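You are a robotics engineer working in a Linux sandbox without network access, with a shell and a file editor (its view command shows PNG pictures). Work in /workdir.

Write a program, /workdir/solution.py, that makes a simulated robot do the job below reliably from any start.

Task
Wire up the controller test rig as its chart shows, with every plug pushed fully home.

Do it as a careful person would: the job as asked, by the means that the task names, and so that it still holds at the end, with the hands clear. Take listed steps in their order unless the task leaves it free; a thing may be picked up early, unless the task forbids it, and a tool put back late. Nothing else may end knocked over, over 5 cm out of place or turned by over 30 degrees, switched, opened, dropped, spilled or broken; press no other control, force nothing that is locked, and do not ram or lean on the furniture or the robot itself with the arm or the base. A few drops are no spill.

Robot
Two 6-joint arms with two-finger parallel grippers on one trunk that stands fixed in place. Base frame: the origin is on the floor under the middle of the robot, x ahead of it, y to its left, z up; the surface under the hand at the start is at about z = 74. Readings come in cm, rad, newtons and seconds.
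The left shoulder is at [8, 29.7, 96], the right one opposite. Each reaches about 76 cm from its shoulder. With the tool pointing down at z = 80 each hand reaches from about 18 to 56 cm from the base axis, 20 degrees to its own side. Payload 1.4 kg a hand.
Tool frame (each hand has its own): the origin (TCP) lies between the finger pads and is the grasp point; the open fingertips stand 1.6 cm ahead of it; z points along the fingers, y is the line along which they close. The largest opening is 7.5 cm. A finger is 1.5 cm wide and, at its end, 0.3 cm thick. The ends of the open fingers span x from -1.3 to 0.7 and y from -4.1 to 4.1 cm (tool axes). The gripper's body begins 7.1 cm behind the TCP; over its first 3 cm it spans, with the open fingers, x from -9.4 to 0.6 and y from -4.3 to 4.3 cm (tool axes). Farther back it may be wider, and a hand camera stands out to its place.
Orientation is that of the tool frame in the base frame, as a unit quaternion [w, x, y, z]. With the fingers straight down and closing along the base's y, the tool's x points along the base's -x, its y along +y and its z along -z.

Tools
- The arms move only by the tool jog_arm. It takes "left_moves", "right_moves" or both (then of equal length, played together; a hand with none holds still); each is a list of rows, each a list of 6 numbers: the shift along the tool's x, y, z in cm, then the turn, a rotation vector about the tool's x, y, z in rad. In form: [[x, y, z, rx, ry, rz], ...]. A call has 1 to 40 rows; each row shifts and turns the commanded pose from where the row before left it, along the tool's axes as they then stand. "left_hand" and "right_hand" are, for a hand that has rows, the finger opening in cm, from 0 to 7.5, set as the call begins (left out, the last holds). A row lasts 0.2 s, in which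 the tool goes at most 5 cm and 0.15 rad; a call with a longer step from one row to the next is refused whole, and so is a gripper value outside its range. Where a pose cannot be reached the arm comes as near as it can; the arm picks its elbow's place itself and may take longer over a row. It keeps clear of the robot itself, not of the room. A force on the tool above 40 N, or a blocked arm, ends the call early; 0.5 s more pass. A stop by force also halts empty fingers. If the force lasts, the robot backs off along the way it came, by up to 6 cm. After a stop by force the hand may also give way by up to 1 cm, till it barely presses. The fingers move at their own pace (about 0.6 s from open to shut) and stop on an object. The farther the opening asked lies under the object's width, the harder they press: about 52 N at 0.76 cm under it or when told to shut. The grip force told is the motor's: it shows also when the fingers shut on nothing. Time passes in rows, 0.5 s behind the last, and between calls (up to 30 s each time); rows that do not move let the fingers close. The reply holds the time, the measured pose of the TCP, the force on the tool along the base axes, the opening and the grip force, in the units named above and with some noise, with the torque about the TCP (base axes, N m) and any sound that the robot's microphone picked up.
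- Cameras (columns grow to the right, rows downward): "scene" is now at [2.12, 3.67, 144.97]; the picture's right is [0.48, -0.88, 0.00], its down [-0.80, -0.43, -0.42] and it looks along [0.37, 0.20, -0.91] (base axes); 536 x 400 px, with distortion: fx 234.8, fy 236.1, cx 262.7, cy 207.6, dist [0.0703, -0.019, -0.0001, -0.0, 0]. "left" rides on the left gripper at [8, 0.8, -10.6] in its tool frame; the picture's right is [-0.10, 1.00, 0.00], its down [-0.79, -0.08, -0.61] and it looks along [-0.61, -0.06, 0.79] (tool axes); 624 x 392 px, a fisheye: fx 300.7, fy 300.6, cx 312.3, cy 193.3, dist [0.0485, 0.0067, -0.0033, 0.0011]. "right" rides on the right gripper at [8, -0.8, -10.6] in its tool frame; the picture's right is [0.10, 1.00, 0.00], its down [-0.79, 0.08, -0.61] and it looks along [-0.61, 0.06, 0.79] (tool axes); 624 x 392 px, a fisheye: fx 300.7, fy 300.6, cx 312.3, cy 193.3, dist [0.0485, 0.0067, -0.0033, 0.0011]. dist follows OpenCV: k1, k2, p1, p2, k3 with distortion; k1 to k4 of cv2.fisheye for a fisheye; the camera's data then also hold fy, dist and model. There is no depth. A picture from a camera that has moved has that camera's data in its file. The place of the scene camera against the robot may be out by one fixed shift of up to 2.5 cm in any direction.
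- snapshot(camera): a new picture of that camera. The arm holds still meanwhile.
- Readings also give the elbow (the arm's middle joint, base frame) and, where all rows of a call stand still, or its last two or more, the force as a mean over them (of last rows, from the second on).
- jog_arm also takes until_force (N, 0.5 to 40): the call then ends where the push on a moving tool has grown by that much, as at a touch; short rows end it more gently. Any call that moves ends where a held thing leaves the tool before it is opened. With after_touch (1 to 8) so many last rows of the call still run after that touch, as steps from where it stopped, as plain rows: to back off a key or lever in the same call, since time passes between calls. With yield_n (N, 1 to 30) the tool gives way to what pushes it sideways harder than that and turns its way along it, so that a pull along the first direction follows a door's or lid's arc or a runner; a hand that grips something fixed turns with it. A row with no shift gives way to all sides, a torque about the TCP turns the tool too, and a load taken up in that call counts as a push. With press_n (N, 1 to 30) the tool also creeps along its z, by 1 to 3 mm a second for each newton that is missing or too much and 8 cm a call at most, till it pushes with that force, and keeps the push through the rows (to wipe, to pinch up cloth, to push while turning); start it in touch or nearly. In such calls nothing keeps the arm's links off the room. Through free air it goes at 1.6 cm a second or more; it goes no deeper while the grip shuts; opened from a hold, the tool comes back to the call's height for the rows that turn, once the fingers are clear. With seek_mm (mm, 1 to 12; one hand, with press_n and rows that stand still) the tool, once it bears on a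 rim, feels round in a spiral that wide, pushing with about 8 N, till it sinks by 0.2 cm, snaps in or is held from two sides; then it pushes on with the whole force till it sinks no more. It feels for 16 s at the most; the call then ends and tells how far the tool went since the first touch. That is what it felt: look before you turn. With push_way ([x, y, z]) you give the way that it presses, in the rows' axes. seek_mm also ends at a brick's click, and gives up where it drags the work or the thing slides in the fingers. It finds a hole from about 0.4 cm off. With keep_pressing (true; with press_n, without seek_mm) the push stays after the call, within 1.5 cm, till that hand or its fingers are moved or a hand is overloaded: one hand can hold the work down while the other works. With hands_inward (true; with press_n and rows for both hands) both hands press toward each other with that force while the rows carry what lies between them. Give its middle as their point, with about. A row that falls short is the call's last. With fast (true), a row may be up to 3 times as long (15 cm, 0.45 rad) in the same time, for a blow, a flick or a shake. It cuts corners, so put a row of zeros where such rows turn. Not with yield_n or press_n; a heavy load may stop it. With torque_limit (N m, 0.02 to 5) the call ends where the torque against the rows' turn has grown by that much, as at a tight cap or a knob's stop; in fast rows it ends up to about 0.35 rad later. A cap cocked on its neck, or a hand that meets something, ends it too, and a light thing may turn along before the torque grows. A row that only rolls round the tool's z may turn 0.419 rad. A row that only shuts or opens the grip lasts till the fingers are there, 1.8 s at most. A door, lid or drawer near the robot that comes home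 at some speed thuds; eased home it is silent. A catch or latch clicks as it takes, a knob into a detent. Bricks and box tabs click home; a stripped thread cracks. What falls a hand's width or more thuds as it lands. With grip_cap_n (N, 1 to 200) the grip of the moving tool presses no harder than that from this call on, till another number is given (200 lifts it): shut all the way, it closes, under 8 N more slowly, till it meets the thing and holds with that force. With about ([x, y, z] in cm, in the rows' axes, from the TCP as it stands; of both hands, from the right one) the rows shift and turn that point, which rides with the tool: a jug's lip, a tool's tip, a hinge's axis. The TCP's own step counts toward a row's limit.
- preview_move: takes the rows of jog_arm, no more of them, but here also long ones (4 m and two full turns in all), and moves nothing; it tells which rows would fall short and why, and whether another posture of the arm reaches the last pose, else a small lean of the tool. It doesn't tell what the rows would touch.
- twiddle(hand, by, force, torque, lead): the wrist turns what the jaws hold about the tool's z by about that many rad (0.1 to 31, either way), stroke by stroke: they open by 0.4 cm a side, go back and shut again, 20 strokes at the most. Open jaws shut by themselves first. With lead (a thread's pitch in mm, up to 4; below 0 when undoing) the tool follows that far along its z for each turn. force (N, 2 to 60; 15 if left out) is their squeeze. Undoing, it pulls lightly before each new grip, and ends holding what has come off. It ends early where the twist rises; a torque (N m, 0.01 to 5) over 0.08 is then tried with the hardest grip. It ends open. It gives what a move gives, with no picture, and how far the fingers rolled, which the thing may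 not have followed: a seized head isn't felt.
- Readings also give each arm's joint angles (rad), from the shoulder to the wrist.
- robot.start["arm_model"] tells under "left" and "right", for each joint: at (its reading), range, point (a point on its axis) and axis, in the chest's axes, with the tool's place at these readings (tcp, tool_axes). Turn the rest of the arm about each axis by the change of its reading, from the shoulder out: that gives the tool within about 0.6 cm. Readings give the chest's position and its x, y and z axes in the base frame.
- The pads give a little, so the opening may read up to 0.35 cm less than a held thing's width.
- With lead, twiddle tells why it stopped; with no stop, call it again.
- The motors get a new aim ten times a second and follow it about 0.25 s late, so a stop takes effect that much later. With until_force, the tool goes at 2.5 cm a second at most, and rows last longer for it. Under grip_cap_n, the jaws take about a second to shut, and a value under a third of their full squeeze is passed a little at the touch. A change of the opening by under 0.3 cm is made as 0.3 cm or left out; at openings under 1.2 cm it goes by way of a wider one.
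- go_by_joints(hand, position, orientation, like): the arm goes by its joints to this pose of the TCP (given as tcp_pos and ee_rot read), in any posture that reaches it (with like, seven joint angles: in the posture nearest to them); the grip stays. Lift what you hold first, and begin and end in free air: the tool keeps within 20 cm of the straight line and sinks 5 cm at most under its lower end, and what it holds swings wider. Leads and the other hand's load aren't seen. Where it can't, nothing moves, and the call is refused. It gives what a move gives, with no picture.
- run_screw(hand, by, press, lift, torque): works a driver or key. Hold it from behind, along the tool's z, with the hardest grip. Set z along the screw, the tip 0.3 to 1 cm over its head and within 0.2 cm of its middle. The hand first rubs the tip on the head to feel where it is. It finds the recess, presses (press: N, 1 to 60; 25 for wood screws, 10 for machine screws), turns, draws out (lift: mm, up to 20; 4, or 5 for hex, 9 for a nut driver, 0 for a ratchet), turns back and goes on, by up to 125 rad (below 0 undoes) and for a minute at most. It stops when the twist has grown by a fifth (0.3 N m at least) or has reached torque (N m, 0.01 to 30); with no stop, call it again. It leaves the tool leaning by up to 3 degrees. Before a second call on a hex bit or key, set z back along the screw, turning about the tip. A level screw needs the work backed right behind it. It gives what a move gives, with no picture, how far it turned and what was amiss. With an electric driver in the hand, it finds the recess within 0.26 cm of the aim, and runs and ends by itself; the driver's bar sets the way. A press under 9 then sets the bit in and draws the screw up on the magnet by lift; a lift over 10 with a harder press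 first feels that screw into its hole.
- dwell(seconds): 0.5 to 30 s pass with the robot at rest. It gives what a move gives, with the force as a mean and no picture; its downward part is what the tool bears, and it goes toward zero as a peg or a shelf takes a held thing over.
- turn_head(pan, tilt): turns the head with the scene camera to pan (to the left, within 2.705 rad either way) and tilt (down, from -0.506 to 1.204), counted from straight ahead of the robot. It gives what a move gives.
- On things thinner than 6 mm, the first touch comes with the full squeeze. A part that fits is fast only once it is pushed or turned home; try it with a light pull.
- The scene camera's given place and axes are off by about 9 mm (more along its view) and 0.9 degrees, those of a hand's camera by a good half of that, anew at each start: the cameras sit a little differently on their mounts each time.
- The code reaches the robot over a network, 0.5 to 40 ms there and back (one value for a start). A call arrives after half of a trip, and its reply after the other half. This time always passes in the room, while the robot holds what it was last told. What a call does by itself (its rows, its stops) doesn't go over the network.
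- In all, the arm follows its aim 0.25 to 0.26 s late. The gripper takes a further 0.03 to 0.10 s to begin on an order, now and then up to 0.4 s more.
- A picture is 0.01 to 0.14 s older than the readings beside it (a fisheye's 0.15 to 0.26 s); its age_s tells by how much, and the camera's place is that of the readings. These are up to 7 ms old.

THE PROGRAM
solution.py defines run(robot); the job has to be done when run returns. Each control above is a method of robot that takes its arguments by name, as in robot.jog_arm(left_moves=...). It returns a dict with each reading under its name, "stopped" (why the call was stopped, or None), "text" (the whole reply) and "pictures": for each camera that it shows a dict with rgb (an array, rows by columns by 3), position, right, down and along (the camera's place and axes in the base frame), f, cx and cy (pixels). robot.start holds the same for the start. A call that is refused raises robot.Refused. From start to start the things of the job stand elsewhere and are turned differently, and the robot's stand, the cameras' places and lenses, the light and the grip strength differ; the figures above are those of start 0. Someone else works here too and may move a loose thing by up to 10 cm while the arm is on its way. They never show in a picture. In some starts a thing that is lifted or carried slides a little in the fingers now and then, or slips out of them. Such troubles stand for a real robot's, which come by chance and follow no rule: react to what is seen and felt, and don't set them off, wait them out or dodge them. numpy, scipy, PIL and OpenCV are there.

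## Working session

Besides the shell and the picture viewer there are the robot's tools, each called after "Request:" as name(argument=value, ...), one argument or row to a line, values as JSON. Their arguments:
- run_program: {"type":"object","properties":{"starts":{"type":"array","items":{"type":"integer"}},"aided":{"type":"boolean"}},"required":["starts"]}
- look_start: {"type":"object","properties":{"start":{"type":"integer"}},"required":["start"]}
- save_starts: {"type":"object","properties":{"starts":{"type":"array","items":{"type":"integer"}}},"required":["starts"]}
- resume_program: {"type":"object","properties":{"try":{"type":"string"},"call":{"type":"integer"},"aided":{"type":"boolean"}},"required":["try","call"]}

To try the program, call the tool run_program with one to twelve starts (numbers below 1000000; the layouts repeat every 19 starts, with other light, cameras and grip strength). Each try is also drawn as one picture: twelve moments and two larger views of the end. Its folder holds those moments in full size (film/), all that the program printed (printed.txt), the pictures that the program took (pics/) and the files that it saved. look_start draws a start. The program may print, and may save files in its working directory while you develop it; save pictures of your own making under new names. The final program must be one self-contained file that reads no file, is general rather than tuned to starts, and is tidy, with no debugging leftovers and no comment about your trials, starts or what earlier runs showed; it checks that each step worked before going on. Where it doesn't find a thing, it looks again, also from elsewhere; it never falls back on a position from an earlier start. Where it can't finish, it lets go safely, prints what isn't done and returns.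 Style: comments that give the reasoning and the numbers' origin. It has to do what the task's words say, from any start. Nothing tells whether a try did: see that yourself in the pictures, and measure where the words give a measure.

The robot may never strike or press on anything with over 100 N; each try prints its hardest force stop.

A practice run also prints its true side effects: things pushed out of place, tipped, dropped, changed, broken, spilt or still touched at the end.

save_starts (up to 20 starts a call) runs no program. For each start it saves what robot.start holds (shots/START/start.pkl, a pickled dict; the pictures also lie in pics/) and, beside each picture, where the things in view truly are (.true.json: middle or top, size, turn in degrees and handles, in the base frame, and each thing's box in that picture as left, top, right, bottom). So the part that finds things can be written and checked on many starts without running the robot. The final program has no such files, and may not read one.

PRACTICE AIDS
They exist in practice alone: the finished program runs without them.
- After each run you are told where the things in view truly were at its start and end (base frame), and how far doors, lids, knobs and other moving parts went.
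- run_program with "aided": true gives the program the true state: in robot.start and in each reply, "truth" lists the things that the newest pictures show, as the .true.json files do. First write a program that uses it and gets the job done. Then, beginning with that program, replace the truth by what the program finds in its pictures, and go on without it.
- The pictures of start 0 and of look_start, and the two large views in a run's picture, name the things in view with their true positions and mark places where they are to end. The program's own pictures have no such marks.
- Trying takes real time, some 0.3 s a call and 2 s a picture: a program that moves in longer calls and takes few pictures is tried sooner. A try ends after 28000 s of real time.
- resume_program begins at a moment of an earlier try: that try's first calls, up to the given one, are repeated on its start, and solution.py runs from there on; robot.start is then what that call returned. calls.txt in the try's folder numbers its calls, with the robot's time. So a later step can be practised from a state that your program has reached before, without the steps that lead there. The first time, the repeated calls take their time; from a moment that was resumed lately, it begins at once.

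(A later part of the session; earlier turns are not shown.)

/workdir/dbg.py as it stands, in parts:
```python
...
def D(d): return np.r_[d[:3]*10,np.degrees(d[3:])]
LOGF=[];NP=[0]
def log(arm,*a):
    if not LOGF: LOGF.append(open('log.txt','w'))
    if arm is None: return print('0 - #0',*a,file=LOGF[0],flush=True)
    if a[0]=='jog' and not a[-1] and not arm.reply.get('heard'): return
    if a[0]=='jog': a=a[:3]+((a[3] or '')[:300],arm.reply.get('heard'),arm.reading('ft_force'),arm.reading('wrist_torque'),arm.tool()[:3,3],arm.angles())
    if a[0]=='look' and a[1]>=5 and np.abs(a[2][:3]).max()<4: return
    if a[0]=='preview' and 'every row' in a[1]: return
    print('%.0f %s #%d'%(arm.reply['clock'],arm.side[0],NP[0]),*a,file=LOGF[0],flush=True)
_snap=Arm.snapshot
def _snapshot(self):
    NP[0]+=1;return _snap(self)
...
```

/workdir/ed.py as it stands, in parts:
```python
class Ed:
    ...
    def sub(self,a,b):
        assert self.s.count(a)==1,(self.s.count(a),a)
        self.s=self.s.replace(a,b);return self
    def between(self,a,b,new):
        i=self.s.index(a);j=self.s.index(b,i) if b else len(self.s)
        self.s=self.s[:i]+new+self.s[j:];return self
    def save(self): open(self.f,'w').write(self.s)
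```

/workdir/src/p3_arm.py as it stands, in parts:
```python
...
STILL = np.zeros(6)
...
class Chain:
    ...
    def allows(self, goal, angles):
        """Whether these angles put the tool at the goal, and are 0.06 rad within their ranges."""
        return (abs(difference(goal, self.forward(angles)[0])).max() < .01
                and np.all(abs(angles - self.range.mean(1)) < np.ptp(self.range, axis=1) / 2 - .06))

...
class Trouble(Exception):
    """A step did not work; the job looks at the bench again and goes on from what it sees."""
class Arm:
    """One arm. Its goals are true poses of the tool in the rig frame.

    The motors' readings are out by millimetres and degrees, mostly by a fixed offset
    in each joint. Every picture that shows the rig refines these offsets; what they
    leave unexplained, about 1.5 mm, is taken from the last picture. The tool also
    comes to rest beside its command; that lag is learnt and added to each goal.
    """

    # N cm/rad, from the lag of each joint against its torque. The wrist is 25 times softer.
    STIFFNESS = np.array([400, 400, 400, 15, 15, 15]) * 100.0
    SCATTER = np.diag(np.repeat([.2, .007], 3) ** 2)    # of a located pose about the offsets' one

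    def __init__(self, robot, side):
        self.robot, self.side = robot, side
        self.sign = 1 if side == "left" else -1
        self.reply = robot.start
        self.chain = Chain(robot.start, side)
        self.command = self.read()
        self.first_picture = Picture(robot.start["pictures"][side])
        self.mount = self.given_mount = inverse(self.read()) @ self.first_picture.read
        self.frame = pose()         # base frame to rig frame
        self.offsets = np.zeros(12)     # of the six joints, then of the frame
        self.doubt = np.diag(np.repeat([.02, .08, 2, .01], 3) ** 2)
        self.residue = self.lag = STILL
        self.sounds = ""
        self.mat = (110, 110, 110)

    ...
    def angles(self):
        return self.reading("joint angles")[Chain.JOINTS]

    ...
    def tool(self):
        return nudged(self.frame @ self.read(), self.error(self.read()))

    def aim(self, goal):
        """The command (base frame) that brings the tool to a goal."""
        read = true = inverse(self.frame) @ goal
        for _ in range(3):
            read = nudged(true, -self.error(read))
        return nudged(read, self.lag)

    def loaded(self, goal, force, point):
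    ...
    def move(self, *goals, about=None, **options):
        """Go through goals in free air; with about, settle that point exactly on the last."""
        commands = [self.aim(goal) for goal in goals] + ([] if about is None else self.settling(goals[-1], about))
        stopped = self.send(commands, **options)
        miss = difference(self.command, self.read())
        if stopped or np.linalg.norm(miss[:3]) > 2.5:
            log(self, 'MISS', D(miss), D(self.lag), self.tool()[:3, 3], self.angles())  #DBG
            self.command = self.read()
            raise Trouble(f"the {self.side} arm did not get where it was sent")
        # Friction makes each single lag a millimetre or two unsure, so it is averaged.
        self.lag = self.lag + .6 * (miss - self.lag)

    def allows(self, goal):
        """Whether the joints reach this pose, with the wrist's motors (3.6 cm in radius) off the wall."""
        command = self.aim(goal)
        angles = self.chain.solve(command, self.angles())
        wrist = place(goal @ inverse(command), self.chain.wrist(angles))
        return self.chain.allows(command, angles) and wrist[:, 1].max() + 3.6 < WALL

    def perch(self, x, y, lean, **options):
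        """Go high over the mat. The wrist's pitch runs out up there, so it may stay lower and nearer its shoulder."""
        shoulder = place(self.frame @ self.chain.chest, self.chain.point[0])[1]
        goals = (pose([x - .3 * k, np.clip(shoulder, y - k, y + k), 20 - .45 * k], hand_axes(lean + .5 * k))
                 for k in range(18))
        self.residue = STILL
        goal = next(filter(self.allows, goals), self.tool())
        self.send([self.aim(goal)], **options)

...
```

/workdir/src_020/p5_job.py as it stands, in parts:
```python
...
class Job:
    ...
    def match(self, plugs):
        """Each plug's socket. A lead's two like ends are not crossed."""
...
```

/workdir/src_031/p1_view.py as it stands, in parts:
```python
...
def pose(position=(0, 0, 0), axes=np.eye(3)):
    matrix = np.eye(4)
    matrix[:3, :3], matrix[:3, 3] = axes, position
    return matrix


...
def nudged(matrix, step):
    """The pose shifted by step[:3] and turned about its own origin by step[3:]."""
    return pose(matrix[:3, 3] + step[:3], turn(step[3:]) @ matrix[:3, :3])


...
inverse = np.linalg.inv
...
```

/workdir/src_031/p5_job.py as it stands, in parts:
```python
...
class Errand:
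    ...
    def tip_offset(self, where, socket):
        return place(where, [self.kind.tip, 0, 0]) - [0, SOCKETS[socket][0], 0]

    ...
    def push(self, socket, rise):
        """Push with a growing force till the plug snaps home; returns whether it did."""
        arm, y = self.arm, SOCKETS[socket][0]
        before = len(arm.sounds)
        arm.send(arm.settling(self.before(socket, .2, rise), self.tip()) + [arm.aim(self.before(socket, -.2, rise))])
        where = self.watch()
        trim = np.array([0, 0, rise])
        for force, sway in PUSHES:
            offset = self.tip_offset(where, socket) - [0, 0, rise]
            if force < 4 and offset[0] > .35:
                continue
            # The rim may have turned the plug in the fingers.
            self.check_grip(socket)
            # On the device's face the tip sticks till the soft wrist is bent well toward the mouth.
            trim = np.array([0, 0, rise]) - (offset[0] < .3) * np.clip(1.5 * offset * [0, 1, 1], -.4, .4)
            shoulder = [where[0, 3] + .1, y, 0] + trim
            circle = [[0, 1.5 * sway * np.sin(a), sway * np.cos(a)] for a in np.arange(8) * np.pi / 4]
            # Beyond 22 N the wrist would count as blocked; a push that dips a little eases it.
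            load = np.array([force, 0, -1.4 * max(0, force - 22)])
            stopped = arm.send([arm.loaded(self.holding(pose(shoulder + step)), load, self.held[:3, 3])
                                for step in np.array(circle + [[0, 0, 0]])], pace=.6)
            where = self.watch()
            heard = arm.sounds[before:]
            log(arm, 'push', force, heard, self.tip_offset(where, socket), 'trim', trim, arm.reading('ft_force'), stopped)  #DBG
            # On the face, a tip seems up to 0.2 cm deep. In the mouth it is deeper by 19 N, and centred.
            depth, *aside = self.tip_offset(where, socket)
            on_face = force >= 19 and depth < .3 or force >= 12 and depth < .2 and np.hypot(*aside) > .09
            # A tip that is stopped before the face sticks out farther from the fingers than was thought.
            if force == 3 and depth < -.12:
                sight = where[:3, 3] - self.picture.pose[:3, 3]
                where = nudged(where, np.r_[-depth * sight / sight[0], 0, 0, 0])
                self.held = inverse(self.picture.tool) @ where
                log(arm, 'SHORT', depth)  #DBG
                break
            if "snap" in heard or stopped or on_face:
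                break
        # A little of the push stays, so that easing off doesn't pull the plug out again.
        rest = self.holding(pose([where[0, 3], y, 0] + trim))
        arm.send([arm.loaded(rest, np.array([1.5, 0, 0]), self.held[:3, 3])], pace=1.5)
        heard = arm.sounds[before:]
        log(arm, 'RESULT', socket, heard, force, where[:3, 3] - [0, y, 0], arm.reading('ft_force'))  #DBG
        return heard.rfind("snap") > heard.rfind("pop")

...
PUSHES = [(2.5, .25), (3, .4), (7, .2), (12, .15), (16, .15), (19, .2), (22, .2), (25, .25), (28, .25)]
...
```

```bash
cd /workdir && cat > t29.py <<'E'
import glob,re,numpy as np,collections
np.set_printoptions(precision=2,suppress=True,linewidth=200)
ok=collections.defaultdict(list);bad=[];first=collections.defaultdict(list)
for f in sorted(glob.glob('runs/02[1-9]*/log.txt')+glob.glob('runs/03*/log.txt')):
    seq=[]
    for l in open(f):
        m=re.search(r' push ([\d.]+) (\w*) \[([^\]]*)\]',l)
        if m: seq.append((float(m[1]),m[2],*map(float,m[3].split())))
        m=re.search(r' RESULT (.*?) (\w*) ([\d.]+) \[',l)
        if m:
            if 'snap' in l:
                s=[x for x in seq if not x[1]]
                for a,b in zip(s,s[1:]):
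                    if b[0]>=7: ok[(m[1],b[0])].append((b[2]-a[2],f[5:-8],a[2]))
            else: bad.append((f[5:-8],l.split()[0],m[1],[(x[0],x[2],round(np.hypot(x[3],x[4]),2)) for x in seq]))
            seq=[]
for k in sorted(ok):
    v=sorted(ok[k]);a=np.array([x[0] for x in v]);print(k,len(a),np.percentile(a,[0,2,10,50,100]),v[0][1:])
for b in bad: print(b)
E
python t29.py
```

```text
('12 V', 7.0) 54 [0.04 0.06 0.07 0.12 0.24] ('029_start52', 0.43)
('12 V', 12.0) 54 [0.06 0.07 0.07 0.14 0.21] ('026_start32', 0.33)
('12 V', 16.0) 48 [0.05 0.05 0.07 0.09 0.15] ('029_start50', 0.64)
('12 V', 19.0) 2 [0.06 0.06 0.06 0.08 0.11] ('028_start46', 0.66)
('AUDIO', 7.0) 59 [0.02 0.1  0.13 0.32 0.74] ('028_start43', 0.44)
('AUDIO', 12.0) 59 [0.1  0.11 0.13 0.18 0.4 ] ('027_start28', 0.76)
('AUDIO', 16.0) 48 [0.05 0.06 0.07 0.1  0.23] ('021_start24', 0.96)
('AUDIO', 19.0) 15 [0.03 0.04 0.05 0.09 0.22] ('021_start29', 1.0)
('AUDIO', 22.0) 1 [0.06 0.06 0.06 0.06 0.06] ('027_start28', 1.22)
('DATA', 7.0) 52 [0.   0.   0.01 0.05 0.18] ('025_start22', 0.15)
('DATA', 12.0) 43 [0.   0.01 0.02 0.08 0.35] ('029_start49', 0.39)
('DATA', 16.0) 20 [0.03 0.03 0.04 0.09 0.23] ('029_start54', 0.3)
('DATA', 19.0) 3 [0.05 0.05 0.06 0.08 0.21] ('028_start43', 0.33)
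('HEADSET', 7.0) 51 [0.09 0.1  0.15 0.38 0.49] ('026_start44', 0.47)
('HEADSET', 12.0) 54 [0.07 0.08 0.12 0.18 0.44] ('026_start32', 1.06)
('HEADSET', 16.0) 42 [0.02 0.02 0.07 0.11 0.29] ('028_start45', 1.08)
('HEADSET', 19.0) 18 [0.04 0.04 0.04 0.1  0.28] ('028_start45', 1.1)
('HEADSET', 22.0) 6 [-0.28 -0.25 -0.12  0.08  0.26] ('031_start64', 1.38)
('HEADSET', 25.0) 1 [0.21 0.21 0.21 0.21 0.21] ('028_start45', 1.22)
('IN', 7.0) 54 [-0.27  0.02  0.03  0.08  0.18] ('031_start61', 0.59)
('IN', 12.0) 54 [-0.2   0.01  0.03  0.1   0.2 ] ('025_start23', 0.66)
('IN', 16.0) 51 [0.02 0.02 0.05 0.08 0.21] ('028_start41', 0.52)
('IN', 19.0) 22 [0.05 0.05 0.06 0.19 0.3 ] ('030_start58', 0.6)
('IN', 22.0) 8 [0.03 0.04 0.08 0.19 0.25] ('029_start52', 0.7)
('PAD 2', 7.0) 53 [0.01 0.01 0.02 0.07 0.23] ('028_start85', 0.28)
('PAD 2', 12.0) 53 [0.02 0.03 0.05 0.08 0.16] ('021_start35', 0.24)
('PAD 2', 16.0) 43 [0.03 0.05 0.06 0.09 0.31] ('029_start56', 0.51)
('PAD 2', 19.0) 24 [0.05 0.05 0.06 0.09 0.32] ('029_start52', 0.42)
('PAD 2', 22.0) 1 [0.17 0.17 0.17 0.17 0.17] ('028_start43', 0.35)
('PAD 2', 25.0) 1 [0.07 0.07 0.07 0.07 0.07] ('028_start43', 0.52)
('POWER', 7.0) 54 [0.04 0.05 0.06 0.12 0.19] ('030_start61', 0.42)
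('POWER', 12.0) 54 [0.03 0.04 0.06 0.1  0.16] ('030_start58', 0.44)
('POWER', 16.0) 49 [0.03 0.04 0.06 0.08 0.2 ] ('029_start54', 0.62)
('POWER', 19.0) 13 [0.05 0.05 0.05 0.07 0.32] ('029_start52', 0.79)
('POWER', 22.0) 1 [0.08 0.08 0.08 0.08 0.08] ('028_start43', 0.69)
('VIDEO', 7.0) 54 [0.01 0.01 0.02 0.08 0.26] ('029_start51', -0.11)
('VIDEO', 12.0) 54 [0.02 0.04 0.05 0.09 0.19] ('028_start43', 0.32)
('VIDEO', 16.0) 51 [0.02 0.04 0.05 0.08 0.15] ('025_start23', 0.46)
('VIDEO', 19.0) 9 [0.04 0.04 0.04 0.07 0.25] ('026_start33', 0.56)
('021_start29', '605', 'DATA', [(2.5, 0.1, np.float64(0.03)), (3.0, 0.06, np.float64(0.13)), (7.0, 0.06, np.float64(0.12)), (12.0, 0.06, np.float64(0.1))])
('021_start29', '636', 'DATA', [(2.5, 0.07, np.float64(0.16)), (3.0, -0.02, np.float64(0.07)), (7.0, 0.11, np.float64(0.04)), (12.0, 0.13, np.float64(0.06))])
('021_start29', '664', 'DATA', [(2.5, 0.09, np.float64(0.03)), (3.0, 0.08, np.float64(0.15)), (7.0, 0.11, np.float64(0.05)), (12.0, 0.12, np.float64(0.06))])
('021_start29', '694', 'DATA', [(2.5, 0.07, np.float64(0.14)), (3.0, 0.07, np.float64(0.17)), (7.0, 0.08, np.float64(0.16)), (12.0, 0.08, np.float64(0.16))])
('021_start29', '764', 'DATA', [(2.5, 0.06, np.float64(0.0)), (3.0, 0.13, np.float64(0.0)), (7.0, 0.14, np.float64(0.02)), (12.0, 0.17, np.float64(0.03))])
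('021_start29', '791', 'DATA', [(2.5, 0.01, np.float64(0.19)), (3.0, -0.12, np.float64(0.04)), (7.0, 0.04, np.float64(0.02)), (12.0, 0.09, np.float64(0.07))])
('021_start29', '820', 'DATA', [(2.5, 0.02, np.float64(0.01)), (3.0, -0.15, np.float64(0.09)), (7.0, -0.14, np.float64(0.05)), (12.0, -0.12, np.float64(0.06))])
('025_start20', '345', 'VIDEO', [(2.5, -0.22, np.float64(0.05)), (3.0, -0.2, np.float64(0.04)), (7.0, -0.06, np.float64(0.09)), (12.0, 0.02, np.float64(0.09)), (16.0, 0.06, np.float64(0.1))])
('025_start20', '370', 'VIDEO', [(2.5, -0.34, np.float64(0.03)), (3.0, -0.19, np.float64(0.11)), (7.0, -0.08, np.float64(0.11)), (12.0, -0.01, np.float64(0.1))])
('025_start20', '400', 'VIDEO', [(2.5, -0.2, np.float64(0.11)), (3.0, -0.18, np.float64(0.11)), (7.0, -0.16, np.float64(0.11)), (12.0, -0.03, np.float64(0.11))])
('025_start20', '440', 'VIDEO', [(2.5, -0.28, np.float64(0.04)), (3.0, -0.2, np.float64(0.02)), (7.0, -0.18, np.float64(0.01)), (12.0, -0.08, np.float64(0.07)), (16.0, -0.07, np.float64(0.06)), (19.0, -0.05, np.float64(0.07))])
('026_start31', '323', 'DATA', [(2.5, -0.24, np.float64(0.11)), (3.0, -0.17, np.float64(0.11))])
('027_start28', '1154', 'DATA', [(2.5, -0.19, np.float64(0.12)), (3.0, -0.12, np.float64(0.11))])
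('027_start28', '1176', 'DATA', [(2.5, -0.17, np.float64(0.11)), (3.0, -0.14, np.float64(0.11))])
('027_start28', '1195', 'DATA', [(2.5, -0.21, np.float64(0.1)), (3.0, -0.13, np.float64(0.07))])
('028_start39', '651', 'VIDEO', [(2.5, -0.36, np.float64(0.08)), (3.0, -0.32, np.float64(0.08))])
('031_start61', '239', 'DATA', [(2.5, -0.27, np.float64(0.09)), (3.0, -0.23, np.float64(0.09))])
('031_start65', '105', 'DATA', [(7.0, 0.39, np.float64(0.2)), (12.0, 0.39, np.float64(0.2)), (16.0, 0.39, np.float64(0.2)), (19.0, 0.39, np.float64(0.2)), (22.0, 0.39, np.float64(0.2)), (25.0, 0.39, np.float64(0.2)), (28.0, 0.4, np.float64(0.21))])
('031_start65', '269', 'VIDEO', [(2.5, -0.35, np.float64(0.06)), (3.0, -0.34, np.float64(0.08))])
('031_start65', '305', 'VIDEO', [(2.5, -0.05, np.float64(0.09)), (3.0, 0.02, np.float64(0.06)), (7.0, 0.03, np.float64(0.07)), (12.0, 0.13, np.float64(0.08)), (16.0, 0.2, np.float64(0.09)), (19.0, 0.27, np.float64(0.09))])
('031_start65', '337', 'VIDEO', [(2.5, -0.28, np.float64(0.3)), (3.0, -0.08, np.float64(0.04)), (7.0, -0.05, np.float64(0.06)), (12.0, 0.06, np.float64(0.08)), (16.0, 0.14, np.float64(0.08)), (19.0, 0.19, np.float64(0.08))])
('031_start68', '179', 'HEADSET', [(7.0, 0.55, np.float64(0.36)), (12.0, 0.56, np.float64(0.37)), (16.0, 0.57, np.float64(0.38)), (19.0, 0.59, np.float64(0.38)), (22.0, 0.6, np.float64(0.41)), (25.0, 0.62, np.float64(0.39)), (28.0, 0.62, np.float64(0.44))])
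```

```bash
cd /workdir && awk '$1>=590 && $1<=690' runs/028_start39/log.txt | grep -v " snag 0.0$" | cut -c1-140; echo;  awk '$1>=265 && $1<=335' runs/026_start31/log.txt | grep -v " snag 0.0$" | cut -c1-140
```

```text
593 l #161 look 14 [ 4.57  2.55  1.87  0.1  -1.    0.93] [3.51 0.7 ]
593 l #162 SURVEY 0 [14, 13] video(-6.5,-19.5,-5)
593 l #162 order VIDEO:0.0+1.6+0.0
593 l #162 CHOSEN video VIDEO cost 0.3 room 1.16 False shed 0.0 40 1.9 0 False 
605 l #163 confirm 8 0.92 [-0.96  0.04 -0.18  0.15  0.9   0.02]
605 l #163 refit 8 0.99 [-0.17 -0.11 -0.94  0.13  2.01 -0.07]
609 l #164 refit 7 0.93 [ 0.22  2.73 -0.07  0.12  0.25  1.46]
609 l #164 hover 1.7 [ 0.31 -0.36  0.01]
613 l #165 refit 8 0.86 [0.18 2.89 0.14 0.12 0.57 1.48]
613 l #165 hover 1.7 [-0.1  -0.22 -0.18]
616 l #166 refit 10 0.9 [ 0.03  0.1   0.18  0.16 -0.01  0.26]
616 l #166 hover 1.7 [-0.13  0.05 -0.11]
620 l #167 refit 10 0.71 [ 0.04  0.75  0.19 -0.12  0.34  0.46]
620 l #167 hover 0.8 [ 0.2  -0.22  0.07]
623 l #168 refit 9 0.62 [0.1  1.83 0.53 0.03 0.74 2.33]
623 l #168 hover 0.8 [-0.   -0.1  -0.13]
625 l #169 refit 10 0.62 [-0.04 -0.19 -0.37 -0.13 -0.29 -1.81]
625 l #169 down [ 0.03 -0.1   0.31] [-1.1 -0.1  2.3]
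626 l #170 refit 9 0.61 [-0.02  0.11 -0.17 -0.02  0.02  0.4 ]
626 l #170 down [-0.02 -0.07  0.07] [-1.   0.8  1.6]
628 l #170 gap 1.97 2.07
628 l #171 watch 8 0.4 sh [ -6.49 -18.81  -2.64] rot [ 0.19  4.26 -0.47] c [-1.86  0.03 -0.58]
628 l #171 held [-1.86  0.03 -0.58]
632 l #173 watch 12 0.59 sh [-3.73 -8.86  1.84] rot [ 0.59 -0.75  1.13] c [-1.88  0.04 -0.57]
636 l #174 watch 11 0.64 sh [-2.26 -9.39  0.18] rot [ 0.03  0.05 -0.25] c [-1.88  0.03 -0.56]
640 l #175 watch 11 0.58 sh [-1.59 -9.28  0.04] rot [-0.12 -1.47  0.12] c [-1.9   0.04 -0.57]
644 l #176 watch 10 0.67 sh [-1.37 -9.21  0.07] rot [ 0.46  0.76 -0.15] c [-1.9   0.03 -0.58]
647 l #177 watch 10 0.67 sh [-1.36 -9.22  0.06] rot [ 0.58 -1.04  0.03] c [-1.92  0.04 -0.57]
647 l #177 push 2.5  [-0.36 -0.02  0.08] trim [ 0.    0.02 -0.09] [-4.2 -2.7  4.4] None
650 l #178 watch 10 0.62 sh [-1.32 -9.2   0.05] rot [ 0.49 -1.88 -0.1 ] c [-1.95  0.03 -0.6 ]
650 l #178 push 3  [-0.32 -0.    0.08] trim [ 0.    0.03 -0.11] [-3.9 -1.3  4.6] None
650 l #178 SHORT -0.3232717320365118
651 l #178 RESULT VIDEO  3 [-1.   -0.02 -0.03] [-3.9  1.3 -0.8]
655 l #179 watch 11 0.73 sh [-1.93 -9.18  0.29] rot [-0.59 -1.08  0.27] c [-2.28  0.03 -0.5 ]
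658 l #180 watch 11 0.67 sh [-1.48 -9.29  0.04] rot [ 0.14 -0.54  0.18] c [-2.28  0.03 -0.49]
662 l #181 watch 10 0.72 sh [-1.19 -9.26  0.04] rot [-0.08 -0.29 -0.05] c [-2.29  0.03 -0.49]
665 l #182 watch 10 0.7 sh [-1.02 -9.18  0.04] rot [-0.07 -0.55  0.16] c [-2.29  0.03 -0.49]
665 l #182 push 2.5  [-0.02  0.02  0.05] trim [ 0.    0.1  -0.07] [-0.1 -0.5  0.7] None
668 l #183 watch 10 0.69 sh [-0.98 -9.12  0.03] rot [ 0.84 -1.09  0.19] c [-2.31  0.02 -0.5 ]
668 l #183 push 3  [0.02 0.08 0.05] trim [ 0.   -0.03 -0.08] [-2.9 -1.8  3.2] None
672 l #184 watch 10 0.7 sh [-0.86 -9.14  0.05] rot [ 0.52 -0.13  0.34] c [-2.31  0.03 -0.5 ]
672 l #184 push 7  [0.14 0.06 0.06] trim [ 0.   -0.13 -0.07] [-7.7  1.2  1.2] None
675 l #185 watch 10 0.69 sh [-0.77 -9.15  0.05] rot [ 0.75 -0.01  0.09] c [-2.3   0.03 -0.5 ]
675 l #185 push 12  [0.23 0.05 0.05] trim [ 0.   -0.09 -0.08] [-9.9  0.8  1.5] None
679 l #186 watch 9 0.74 sh [-0.69 -9.16  0.05] rot [ 0.54 -0.15  0.17] c [-2.31  0.03 -0.5 ]
679 l #186 push 16  [0.31 0.05 0.05] trim [ 0.   -0.07 -0.07] [-15.2   1.7   2.1] None
682 l #186 jog 13 None  snap [-15.3   0.2  -1.9] [0.02 0.25 0.08] [-3.   -9.13  1.32] [0.53 0.57 1.98 0.04 1.85 0.38]
682 l #187 watch 10 0.72 sh [-0.31 -9.16  0.08] rot [0.38 1.19 0.45] c [-2.28  0.03 -0.49]
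682 l #187 push 19 snap [0.69 0.05 0.06] trim [0. 0. 0.] [-15.3   0.2  -1.9] None
684 l #187 RESULT VIDEO snap 19 [-0.31  0.04  0.08] [-0.8 -1.9  2.6]

269 l #72 look 19 [ 4.01  0.25  2.69 -0.08 -1.08 -0.42] [3.52 0.7 ]
278 l #75 check HEADSET 0.97 [ 0.03 -0.01 -0.  ]
278 l #75 check AUDIO 1.0 [-0.   -0.03  0.  ]
278 l #75 check DATA 0.0 [0. 0. 0.]
278 l #75 check PAD 2 0.0 [0. 0. 0.]
278 l #75 check POWER 0.0 [0. 0. 0.]
278 l #75 check 12 V 0.0 [0. 0. 0.]
278 l #75 check VIDEO 0.0 [0. 0. 0.]
278 l #75 check IN 0.0 [0. 0. 0.]
278 l #75 SURVEY 1 [19, 18, 19, 16] slim(-10.5,17.1,+26) barrel(-9.8,-14.1,-31) video(-3.2,-23.8,+2) barrel(-5.0,-6.6,-30) video(-8.8,-19.6,
278 l #75 order DATA:0.0+0.0+1.8 PAD 2:1.4+0.0+2.3 POWER:0.1+0.0+1.8y 12 V:0.0+0.0+6.1 VIDEO:4.0+0.0+2.5 IN:0.0+0.7+7.5
278 l #75 CHOSEN slim DATA cost 1.8 room 3.00 False shed 0.0 40 1.9 0 False 
287 l #76 confirm 7 0.83 [-1.56 -0.47  0.   -0.21  0.21 -0.06]
287 l #76 refit 7 0.99 [-0.28  0.12 -1.   -1.79  3.6  -0.13]
291 l #77 refit 8 1.0 [-0.08  0.07 -0.27 -0.3   0.4  -0.29]
291 l #77 hover 1.7 [0.35 0.18 0.03]
294 l #78 refit 7 1.0 [-0.02  0.11  0.17  0.17 -0.6  -0.5 ]
294 l #78 hover 0.8 [-0.19 -0.04 -0.03]
296 l #79 refit 6 1.0 [-0.01 -0.02 -0.12 -0.14  0.16 -0.07]
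296 l #79 down [-0.23 -0.06  0.11] [0.6 0.1 1.7]
297 l #79 gap 1.27 1.35
297 l #80 watch 7 0.91 sh [-10.53  17.08  -2.81] rot [-0.87  3.54 25.36] c [-2.09 -0.01 -0.43]
297 l #80 held [-2.09 -0.01 -0.43]
299 l #81 watch 6 0.76 sh [-8.55 17.14  0.15] rot [-0.8   2.94 24.55] c [-2.09 -0.   -0.42]
301 l #82 watch 12 0.66 sh [-3.14 17.28  0.23] rot [ 0.55 -1.13  1.37] c [-2.1  -0.01 -0.41]
305 l #83 watch 11 0.54 sh [-2.02 17.24 -0.19] rot [-0.26  0.45 -0.18] c [-2.1  -0.01 -0.41]
308 l #84 watch 10 0.6 sh [-1.29 17.05 -0.22] rot [-0.23 -0.   -0.27] c [-2.1  -0.   -0.41]
312 l #85 watch 10 0.7 sh [-1.1  17.19 -0.05] rot [ 0.06  0.17 -0.22] c [-2.1  -0.01 -0.39]
315 l #86 watch 10 0.72 sh [-1.   17.34  0.09] rot [ 0.04  1.49 -0.  ] c [-1.75 -0.03 -0.49]
319 l #87 watch 10 0.72 sh [-0.94 17.26  0.05] rot [ 1.23 -0.46  0.14] c [-1.76 -0.03 -0.5 ]
319 l #87 push 2.5  [-0.24  0.1   0.05] trim [ 0.   -0.28 -0.11] [-10.   -1.9   6.2] None
322 l #88 watch 10 0.66 sh [-0.87 17.23  0.04] rot [ 0.98 -3.07  0.35] c [-1.8  -0.04 -0.54]
322 l #88 push 3  [-0.17  0.07  0.08] trim [ 0.   -0.15 -0.08] [-3.6 -1.2  0.1] None
322 l #88 SHORT -0.17198400884049392
323 l #88 RESULT DATA  3 [-0.7   0.06  0.  ] [-2.7  0.9 -0.7]
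326 l #89 watch 11 0.61 sh [-2.03 17.08 -0.12] rot [ 0.11 -0.59 -0.15] c [-1.97 -0.02 -0.48]
326 l #89 snag 0.005208333333333333
330 l #90 watch 10 0.66 sh [-1.15 17.12  0.06] rot [ 0.    0.56 -0.26] c [-1.97 -0.02 -0.48]
333 l #91 watch 10 0.61 sh [-0.76 17.14  0.06] rot [ 0.    0.16 -0.16] c [-1.97 -0.02 -0.48]
```

```bash
cd /workdir && python - <<'E'
from ed import Ed
Ed('src/p3_arm.py').sub('''        # Friction makes each single lag''','''        log(self, 'lag', D(miss))  #DBG
        # Friction makes each single lag''').save()
Ed('dbg.py').sub('''    if a[0]=='jog' and not a[-1]''','''    if a[0]=='jog':
        import re
        key=re.sub(r'[-\\d.]+','#',arm.reply['text'])
        if key not in SEEN: SEEN.add(key);print('%.0f %s #%d TEXT'%(arm.reply['clock'],arm.side[0],NP[0]),arm.reply['text'].replace('\\n',' | ')[:900],file=LOGF[0],flush=True)
    if a[0]=='jog' and not a[-1]''').sub('LOGF=[];NP=[0]','LOGF=[];NP=[0];SEEN=set()').save()
E
./build.sh exp.py
```

```text
1860 solution.py
```

Request:
run_program(
  starts=[68],
)

```text
start 68: the program ran to its end; ended at 693 s after 474 calls; force stops 0; side effects: none; picture: runs/032_start68/film.png
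truly, at the start (base frame, cm): green lead middle [25.0, 28.3, 74.2]; green audio plug middle [32.4, 37.7, 74.5], turned -61.0 degrees; green audio plug middle [36.9, 29.7, 74.5], turned -61.0 degrees; yellow lead middle [32.4, 25.9, 74.7]; yellow slim data plug middle [44.0, 25.7, 74.5], turned -115.0 degrees; yellow wide data plug middle [40.2, 17.3, 74.5], turned -115.0 degrees; red lead middle [27.1, 2.7, 74.2]; red barrel plug middle [35.9, 10.6, 74.6], turned -71.0 degrees; red barrel plug middle [38.9, 1.9, 74.6], turned -71.0 degrees; blue lead middle [29.9, -14.6, 74.2]; blue video plug middle [38.6, -6.7, 74.6], turned -71.0 degrees; blue video plug middle [41.6, -15.3, 74.6], turned -71.0 degrees; door lever middle [8.9, 52.2, 102.1], turned to -0.0 degrees (shut 0.0, open 40.0); stick module carton middle [37.0, -28.6, 75.0], turned -90.0 degrees; battery carton middle [46.0, -28.6, 74.9], turned -90.0 degrees; spares box left side middle [29.0, -37.2, 74.1], turned to 0.0 degrees (shut 90.0, open 0.0)
truly, at the end (base frame, cm): green lead middle [36.4, 30.9, 75.6]; green audio plug middle [47.1, 38.0, 77.2], turned -90.0 degrees; green audio plug middle [47.1, 23.7, 77.2], turned -90.0 degrees; yellow lead middle [36.7, 23.0, 75.8]; yellow slim data plug middle [46.7, 31.7, 77.2], turned -89.0 degrees; yellow wide data plug middle [46.8, 14.5, 77.1], turned -90.0 degrees; red lead middle [36.2, 4.1, 75.5]; red barrel plug middle [46.9, 9.9, 77.2], turned -90.0 degrees; red barrel plug middle [46.9, -2.1, 77.2], turned -90.0 degrees; blue lead middle [36.5, -2.7, 75.6]; blue video plug middle [46.8, 5.3, 77.2], turned -90.0 degrees; blue video plug middle [46.8, -10.5, 77.2], turned -90.0 degrees; stick module carton middle [37.0, -28.6, 75.0],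 turned -90.0 degrees; battery carton middle [46.0, -28.6, 74.9], turned -90.0 degrees; door lever middle [8.9, 52.2, 102.1], turned to -0.0 degrees (shut 0.0, open 40.0); spares box left back ear middle [37.3, -37.2, 74.1], turned to 0.0 degrees (shut 90.0, open 0.0)
truly, parts that move: door lever turns from 0 (shut) to 40 (open) degrees: -0 at the start, -0 to -0 on the way, -0 at the end; spares box left side turns from 90 (shut) to 0 (open) degrees: 0 at the start, 0 to 0 on the way, 0 at the end; spares box left back ear turns from 90 (shut) to 0 (open) degrees: 0 at the start, 0 to 0 on the way, 0 at the end; spares box left lid wing turns from 90 (shut) to 0 (open) degrees: 0 at the start, 0 to 0 on the way, 0 at the end
red lead: with this grip the hand would meet the rig
All plugs are home.
```

```bash
cd /workdir && grep TEXT runs/032_start68/log.txt | cut -c1-700 | awk 'NR<=2'; echo; grep TEXT runs/032_start68/log.txt | sed 's/clock.*//' | cut -c1-260 | awk '!s[substr($0,index($0,"TEXT"))]++' | head -20; echo; grep -E " (lag|CHOSEN|RESULT|TROUBLE|MISS) " runs/032_start68/log.txt | awk '/ lag /{n++; if(n%4) next} {print}' | cut -c1-110 | head -70
```

```text
1 l #0 TEXT clock: 1.2 | left_tcp_pos: [31.34, 27.83, 96.89] | left_ee_rot: [0.155, -0.005, 0.988, -0.003] | left_ft_force: [1.6, -0.8, 0.7] | left_wrist_torque: [-0.03, 0.02, 0.03] | left_finger_gap: 7.5 | left_grip_force: 0.0 | left_joint angles: [0.082, -0.19, 0.0, 2.032, 0.988, 1.59, 0.089] | left_elbow: [2.97, 30.2, 121.9] | right_tcp_pos: [27.44, 1.37, 98.15] | right_ee_rot: [0.005, -0.004, 1.0, 0.002] | right_ft_force: [0.6, 0.0, 0.3] | right_wrist_torque: [0.0, -0.02, -0.04] | right_finger_gap: 7.5 | right_grip_force: 0.1 | right_joint angles: [0.885, 0.536, 0.0, 1.134, 1.463, 1.576, 0.876] |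 right_elbow: [15.81, -18.0, 118.7] | left joints allow a turn about the tool's z of: [2.269,
3 r #0 TEXT clock: 3.3 | left_tcp_pos: [31.9, 27.8, 96.97] | left_ee_rot: [0.168, -0.004, 0.986, -0.004] | left_ft_force: [2.5, -0.8, 1.3] | left_wrist_torque: [-0.05, 0.03, 0.05] | left_finger_gap: 7.5 | left_grip_force: 0.1 | left_joint angles: [0.082, -0.19, 0.0, 2.035, 0.962, 1.592, 0.089] | left_elbow: [2.97, 30.2, 121.9] | right_tcp_pos: [31.72, -28.01, 97.01] | right_ee_rot: [0.166, 0.015, 0.986, -0.008] | right_ft_force: [1.6, 0.1, 0.4] | right_wrist_torque: [0.01, 0.0, -0.03] | right_finger_gap: 7.5 | right_grip_force: 0.0 | right_joint angles: [0.089, -0.192, 0.0, 2.032, 0.972, 1.618, 0.11] | right_elbow: [2.99, -30.29, 121.9] | right joints allow a turn about the tool's z of: [2.0

1 l #0 TEXT 

36 l #10 CHOSEN slim DATA cost 4.7 room 3.00 False shed 0.0 40 1.9 0 False 
52 l #11 lag [ 0.57 -1.12 -0.43  0.04 -0.11 -0.05]
66 l #17 lag [ 1.1  -0.72 -0.03 -0.12 -0.04 -0.09]
92 l #25 RESULT DATA snap 16 [-0.02 -0.03  0.02] [-3.3 -0.1  2.3]
99 l #27 CHOSEN barrel POWER cost 0.0 room 3.00 False shed 0.0 40 1.9 0 False 
118 l #29 lag [ 0.82 -1.    1.22  0.1  -0.29 -0.03]
134 l #36 lag [-0.3  -2.77  1.64 -0.32  0.06 -0.16]
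159 l #44 RESULT POWER snap 19 [-0.2   0.02  0.04] [-2.3  1.  -2.2]
166 l #46 CHOSEN audio HEADSET cost 0.2 room 3.00 False shed 0.0 40 1.6 0 False 
188 l #49 lag [-0.08 -1.78  0.76  0.16 -2.39 -2.59]
204 l #56 lag [-0.71 -7.14  5.45 -0.12 -2.4  -2.46]
235 l #65 RESULT HEADSET snap 19 [ 0.09 -0.09  0.03] [-6.9 -0.6  4.3]
243 l #67 CHOSEN audio AUDIO cost 0.0 room 3.00 False shed 0.0 40 1.9 0 False 
257 l #68 lag [-5.56 -5.85  4.11 -0.06 -2.33 -2.6 ]
271 l #74 lag [-8.39 -5.31  4.14  0.17 -1.94 -1.82]
304 l #84 RESULT AUDIO snap 19 [ 0.01 -0.01  0.04] [-2.2 -0.2 -1.6]
311 l #86 CHOSEN wide PAD 2 cost 0.0 room 3.00 False shed 0.0 40 1.9 0 False 
321 l #86 lag [-9.67 -5.9   2.75 -0.39 -2.95 -3.09]
336 l #92 lag [-8.8  -5.5   6.14 -0.21 -2.21 -2.49]
349 l #96 lag [-11.51  -8.9    8.52  -0.19  -2.67  -2.55]
378 l #105 RESULT PAD 2 snap 19 [-0.28  0.02  0.03] [-6.5 -0.1  3.1]
388 r #107 CHOSEN barrel 12 V cost 0.3 room 3.00 False shed 0.0 40 2.2 0 False 
400 r #109 lag [-1.   -1.83 -0.57  0.08  0.1  -0.38]
415 r #116 lag [-1.51 -0.44  0.01  0.16  0.19 -0.12]
428 r #121 TROUBLE with this grip the hand would meet the rig
445 r #127 CHOSEN video VIDEO cost 0.1 room 3.00 False shed 0.0 40 1.9 0 False 
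456 r #128 lag [-3.12 -1.03 -0.78  0.05  0.38  0.01]
471 r #135 lag [-2.56 -1.27  0.45 -0.22  0.24 -0.75]
503 r #145 RESULT VIDEO  19 [-0.72  0.05  0.02] [-5.2 -1.   0.3]
510 r #146 lag [-2.35  0.51  1.92  0.5   0.34 -0.16]
546 r #157 RESULT VIDEO snap 22 [-0.36  0.01  0.03] [-3.   2.4  0.4]
553 r #159 CHOSEN video IN cost 0.0 room 3.00 False shed 0.0 40 1.9 0 False 
563 r #160 lag [-2.37  0.42  0.89  0.3   0.02 -0.09]
579 r #167 lag [-0.18  0.91  3.22  0.39 -0.18  0.64]
614 r #178 RESULT IN snap 19 [-0.2   0.07  0.03] [-3.1  0.4 -0.1]
622 r #180 CHOSEN barrel 12 V cost 0.2 room 3.00 False shed 0.0 40 2.2 0 False 
628 r #180 lag [-1.75 -0.06  0.86  0.2  -0.36 -0.58]
644 r #186 lag [-2.68 -1.    3.96  0.16  0.05 -0.22]
656 r #190 lag [-3.23  0.31  0.73  0.2   0.29  0.06]
681 r #198 RESULT 12 V snap 16 [ 0.04  0.   -0.01] [-2.6  0.7  0.3]
```

```bash
cd /workdir && awk '$1>=160 && $1<=192' runs/032_start68/log.txt | sed 's/TEXT clock.*right_elbow/TEXT/' | cut -c1-420; grep -h TEXT runs/032_start68/log.txt | sed 's/.*right_elbow[^|]*|//' | cut -c1-400 | sed 's/[-0-9.]\+/#/g' | sort | uniq -c; grep -h TEXT runs/032_start68/log.txt | grep -v "TEXT clock" | cut -c1-300
```

```text
166 l #46 SURVEY 0 [17, 17] audio(-10.3,15.5,+29) barrel(-6.9,-13.4,-7) audio(-14.8,23.5,+29) wide(-6.7,2.4,-25) video(-8.2,-20.9,+17) video(-5.2,-29.4,+20)
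166 l #46 order HEADSET:0.0+0.0+0.0 AUDIO:0.4+1.4+2.6 PAD 2:4.0+0.0+9.0g 12 V:0.0+0.0+0.0 VIDEO:0.3+0.0+1.4 IN:0.0+0.0+0.0y
166 l #46 preview left hand would fall short: row 9 (row 9: the arm would meet the robot's body; short by 1.2 cm and 0.0 rad; another posture of the arm reaches the last pose)
166 l #46 CHOSEN audio HEADSET cost 0.2 room 3.00 False shed 0.0 40 1.6 0 False 
177 l #46 lag [ 1.68  0.16  1.16  0.28 -0.56  0.89]
177 l #47 confirm 6 0.97 [-0.87 -0.58 -0.1  -0.25  0.49  0.08]
177 l #47 refit 6 1.0 [-0.16 -0.08 -0.82 -0.69  1.22  0.19]
181 l #47 lag [-0.38 -2.3   0.07 -0.23  0.02  0.05]
181 l #48 refit 6 1.0 [-0.12  0.23  0.06  0.03 -0.1  -0.72]
181 l #48 hover 1.7 [0.49 0.   0.13]
185 l #48 lag [-0.8  -2.3   0.18  0.06 -1.16 -1.34]
185 l #49 refit 6 0.93 [-0.04  0.05 -0.09 -0.41  0.74  0.1 ]
185 l #49 hover 1.7 [ 0.08 -0.02  0.01]
188 l #49 lag [-0.08 -1.78  0.76  0.16 -2.39 -2.59]
188 l #50 refit 5 0.98 [ 0.04 -0.13 -0.24  0.34 -0.59  0.25]
188 l #50 hover 0.8 [-0.16 -0.06 -0.03]
190 l #51 refit 5 0.96 [-0.04  0.02 -0.27  0.27 -0.43  0.12]
190 l #51 down [-0.24 -0.04  0.21] [-0.1 -0.1  1.9]
191 l #52 refit 5 0.94 [ 0.05 -0.11 -0.11  0.24 -0.5  -0.34]
191 l #52 down [-0.29 -0.02  0.05] [-3.  -0.8  7.1]
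      1  left joints allow a turn about the tool's z of: [#, #] | chest position: [#, #, #] | chest axes: [[#, #, #], [#, #, #], [#, #, #]]
      1  left joints allow a turn about the tool's z of: [#, #] | chest position: [#, #, #] | chest axes: [[#, #, #], [#, #, #], [#, #, #]] | head pan, tilt: 
      1  left joints allow a turn about the tool's z of: [#, #] | chest position: [#, #, #] | chest axes: [[#, #, #], [#, #, #], [#, #, #]] | head pan, tilt: [#, #]
      1  right joints allow a turn about the tool's z of: [#, #] | chest position: [#, #, #] | chest axes: [[#, #, #], [#, #, #], [#, #, #
      1  right joints allow a turn about the tool's z of: [#, #] | chest position: [#, #, #] | chest axes: [[#, #, #], [#, #, #], [#, #, #]] | head pan, 
      1  right joints allow a turn about the tool's z of: [#, #] | chest position: [#, #, #] | chest axes: [[#, #, #], [#, #, #], [#, #, #]] | head pan, tilt: [#, #]
```

```bash
cd /workdir && python - <<'E'
from ed import Ed
Ed('src/p3_arm.py').sub('''    leave unexplained, about 1.5 mm, is taken from the last picture. The tool also
    comes to rest beside its command; that lag is learnt and added to each goal.
''','''    leave unexplained, about 1.5 mm, is taken from the last picture. The tool also
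    lags behind what it is sent; a command here is where it should come to rest.
''').sub('''        self.residue = self.lag = STILL
''','''        self.residue = STILL
''').sub('''        return nudged(read, self.lag)
''','''        return read
''').between('''        if stopped or np.linalg.norm(miss[:3]) > 2.5:''','''    def allows(self, goal):
        """Whether the joints reach this pose, with''','''        log(self, 'lag', D(miss))  #DBG
        # Rows are steps, so this corrects the next move. Friction makes a single miss 1 to 2 mm unsure.
        self.command = nudged(self.command, -.6 * miss)
        if stopped or np.linalg.norm(miss[:3]) > 2.5:
            log(self, 'MISS', D(miss), self.tool()[:3, 3], self.angles())  #DBG
            raise Trouble(f"the {self.side} arm did not get where it was sent")

''').save()
Ed('src/p5_job.py').sub('''        trim = np.array([0, 0, rise])
        for force, sway in PUSHES:''','''        trim, depths = np.array([0, 0, rise]), []
        for force, sway in PUSHES:''').between('''            # On the face, a tip seems up to 0.2 cm deep.''','''        # A little of the push stays''','''            if "snap" in heard or stopped:
                break
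            # In the mouth a tip sinks by about 0.08 cm with each step; on the face it stalls.
            depths.append(self.tip_offset(where, socket)[0])
            if force == 3 and depths[-1] < -.12 or force >= 16 and abs(depths[-1] - depths[-3]) < .05:
                # That shows how far it sticks out of the fingers, which the camera can't see.
                sight = where[:3, 3] - self.picture.pose[:3, 3]
                where = nudged(where, np.r_[-np.clip(depths[-1], -.5, .4) * sight / sight[0], 0, 0, 0])
                self.held = inverse(self.picture.tool) @ where
                log(arm, 'SHORT', depths)  #DBG
                break
''').save()
Ed('dbg.py').sub("""arm.reply['text'].replace('\\n',' | ')[:900]""","""' | '.join(l for l in arm.reply['text'].split('\\n') if not re.match('(clock|left_|right_|chest|head|(left|right) joints)',l))[:900]""").save()
E
grep -n "\.lag" src/*.py; sed -n '/    def push/,/    def pull/p' src/p5_job.py; python - <<'E'
import glob,re,numpy as np,collections
ok=collections.defaultdict(list)
for f in sorted(glob.glob('/workdir/runs/02[1-9]*/log.txt')+glob.glob('/workdir/runs/03*/log.txt')):
    seq=[]
    for l in open(f):
        m=re.search(r' push ([\d.]+) (\w*) \[([^\]]*)\]',l)
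        if m: seq.append((float(m[1]),m[2],*map(float,m[3].split())))
        m=re.search(r' RESULT (.*?) (\w*) ([\d.]+) \[',l)
        if m:
            if 'snap' in l:
                s=[x for x in seq if not x[1]]
                for a,b in zip(s,s[2:]):
                    if b[0]>=16: ok[m[1]].append(round(b[2]-a[2],2))
            seq=[]
for k,v in ok.items(): print(k,len(v),sorted(v)[:6])
E
```

```text
    def push(self, socket, rise):
        """Push with a growing force till the plug snaps home; returns whether it did."""
        arm, y = self.arm, SOCKETS[socket][0]
        before = len(arm.sounds)
        arm.send(arm.settling(self.before(socket, .2, rise), self.tip()) + [arm.aim(self.before(socket, -.2, rise))])
        where = self.watch()
        trim, depths = np.array([0, 0, rise]), []
        for force, sway in PUSHES:
            offset = self.tip_offset(where, socket) - [0, 0, rise]
            if force < 4 and offset[0] > .35:
                continue
            # The rim may have turned the plug in the fingers.
            self.check_grip(socket)
            # On the device's face the tip sticks till the soft wrist is bent well toward the mouth.
            trim = np.array([0, 0, rise]) - (offset[0] < .3) * np.clip(1.5 * offset * [0, 1, 1], -.4, .4)
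            shoulder = [where[0, 3] + .1, y, 0] + trim
            circle = [[0, 1.5 * sway * np.sin(a), sway * np.cos(a)] for a in np.arange(8) * np.pi / 4]
            # Beyond 22 N the wrist would count as blocked; a push that dips a little eases it.
            load = np.array([force, 0, -1.4 * max(0, force - 22)])
            stopped = arm.send([arm.loaded(self.holding(pose(shoulder + step)), load, self.held[:3, 3])
                                for step in np.array(circle + [[0, 0, 0]])], pace=.6)
            where = self.watch()
            heard = arm.sounds[before:]
            log(arm, 'push', force, heard, self.tip_offset(where, socket), 'trim', trim, arm.reading('ft_force'), stopped)  #DBG
            if "snap" in heard or stopped:
                break
            # In the mouth a tip sinks by about 0.08 cm with each step; on the face it stalls.
            depths.append(self.tip_offset(where, socket)[0])
            if force == 3 and depths[-1] < -.12 or force >= 16 and abs(depths[-1] - depths[-3]) < .05:
                # That shows how far it sticks out of the fingers, which the camera can't see.
                sight = where[:3, 3] - self.picture.pose[:3, 3]
                where = nudged(where, np.r_[-np.clip(depths[-1], -.5, .4) * sight / sight[0], 0, 0, 0])
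                self.held = inverse(self.picture.tool) @ where
                log(arm, 'SHORT', depths)  #DBG
                break
        # A little of the push stays, so that easing off doesn't pull the plug out again.
        rest = self.holding(pose([where[0, 3], y, 0] + trim))
        arm.send([arm.loaded(rest, np.array([1.5, 0, 0]), self.held[:3, 3])], pace=1.5)
        heard = arm.sounds[before:]
        log(arm, 'RESULT', socket, heard, force, where[:3, 3] - [0, y, 0], arm.reading('ft_force'))  #DBG
        return heard.rfind("snap") > heard.rfind("pop")

    def pull(self):
IN 82 [-0.15, 0.04, 0.06, 0.08, 0.12, 0.12]
12 V 50 [0.13, 0.14, 0.14, 0.15, 0.16, 0.16]
POWER 64 [0.1, 0.1, 0.1, 0.12, 0.12, 0.13]
AUDIO 65 [0.13, 0.13, 0.13, 0.15, 0.15, 0.16]
HEADSET 68 [-0.15, 0.06, 0.11, 0.12, 0.13, 0.14]
VIDEO 62 [0.06, 0.08, 0.09, 0.09, 0.11, 0.11]
DATA 23 [0.06, 0.06, 0.06, 0.09, 0.11, 0.12]
PAD 2 70 [0.07, 0.09, 0.1, 0.1, 0.1, 0.11]
```

```bash
cd /workdir && sed -i 's/abs(depths\[-1\] - depths\[-3\]) < .05/abs(depths[-1] - depths[-3]) < .04/' src/p5_job.py && (echo "SEED=0;RATES={'moved':(.3,3),'slide':(.05,2)}"; cat stress.py) > exp.py; ./build.sh exp.py
```

```text
1858 solution.py
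```

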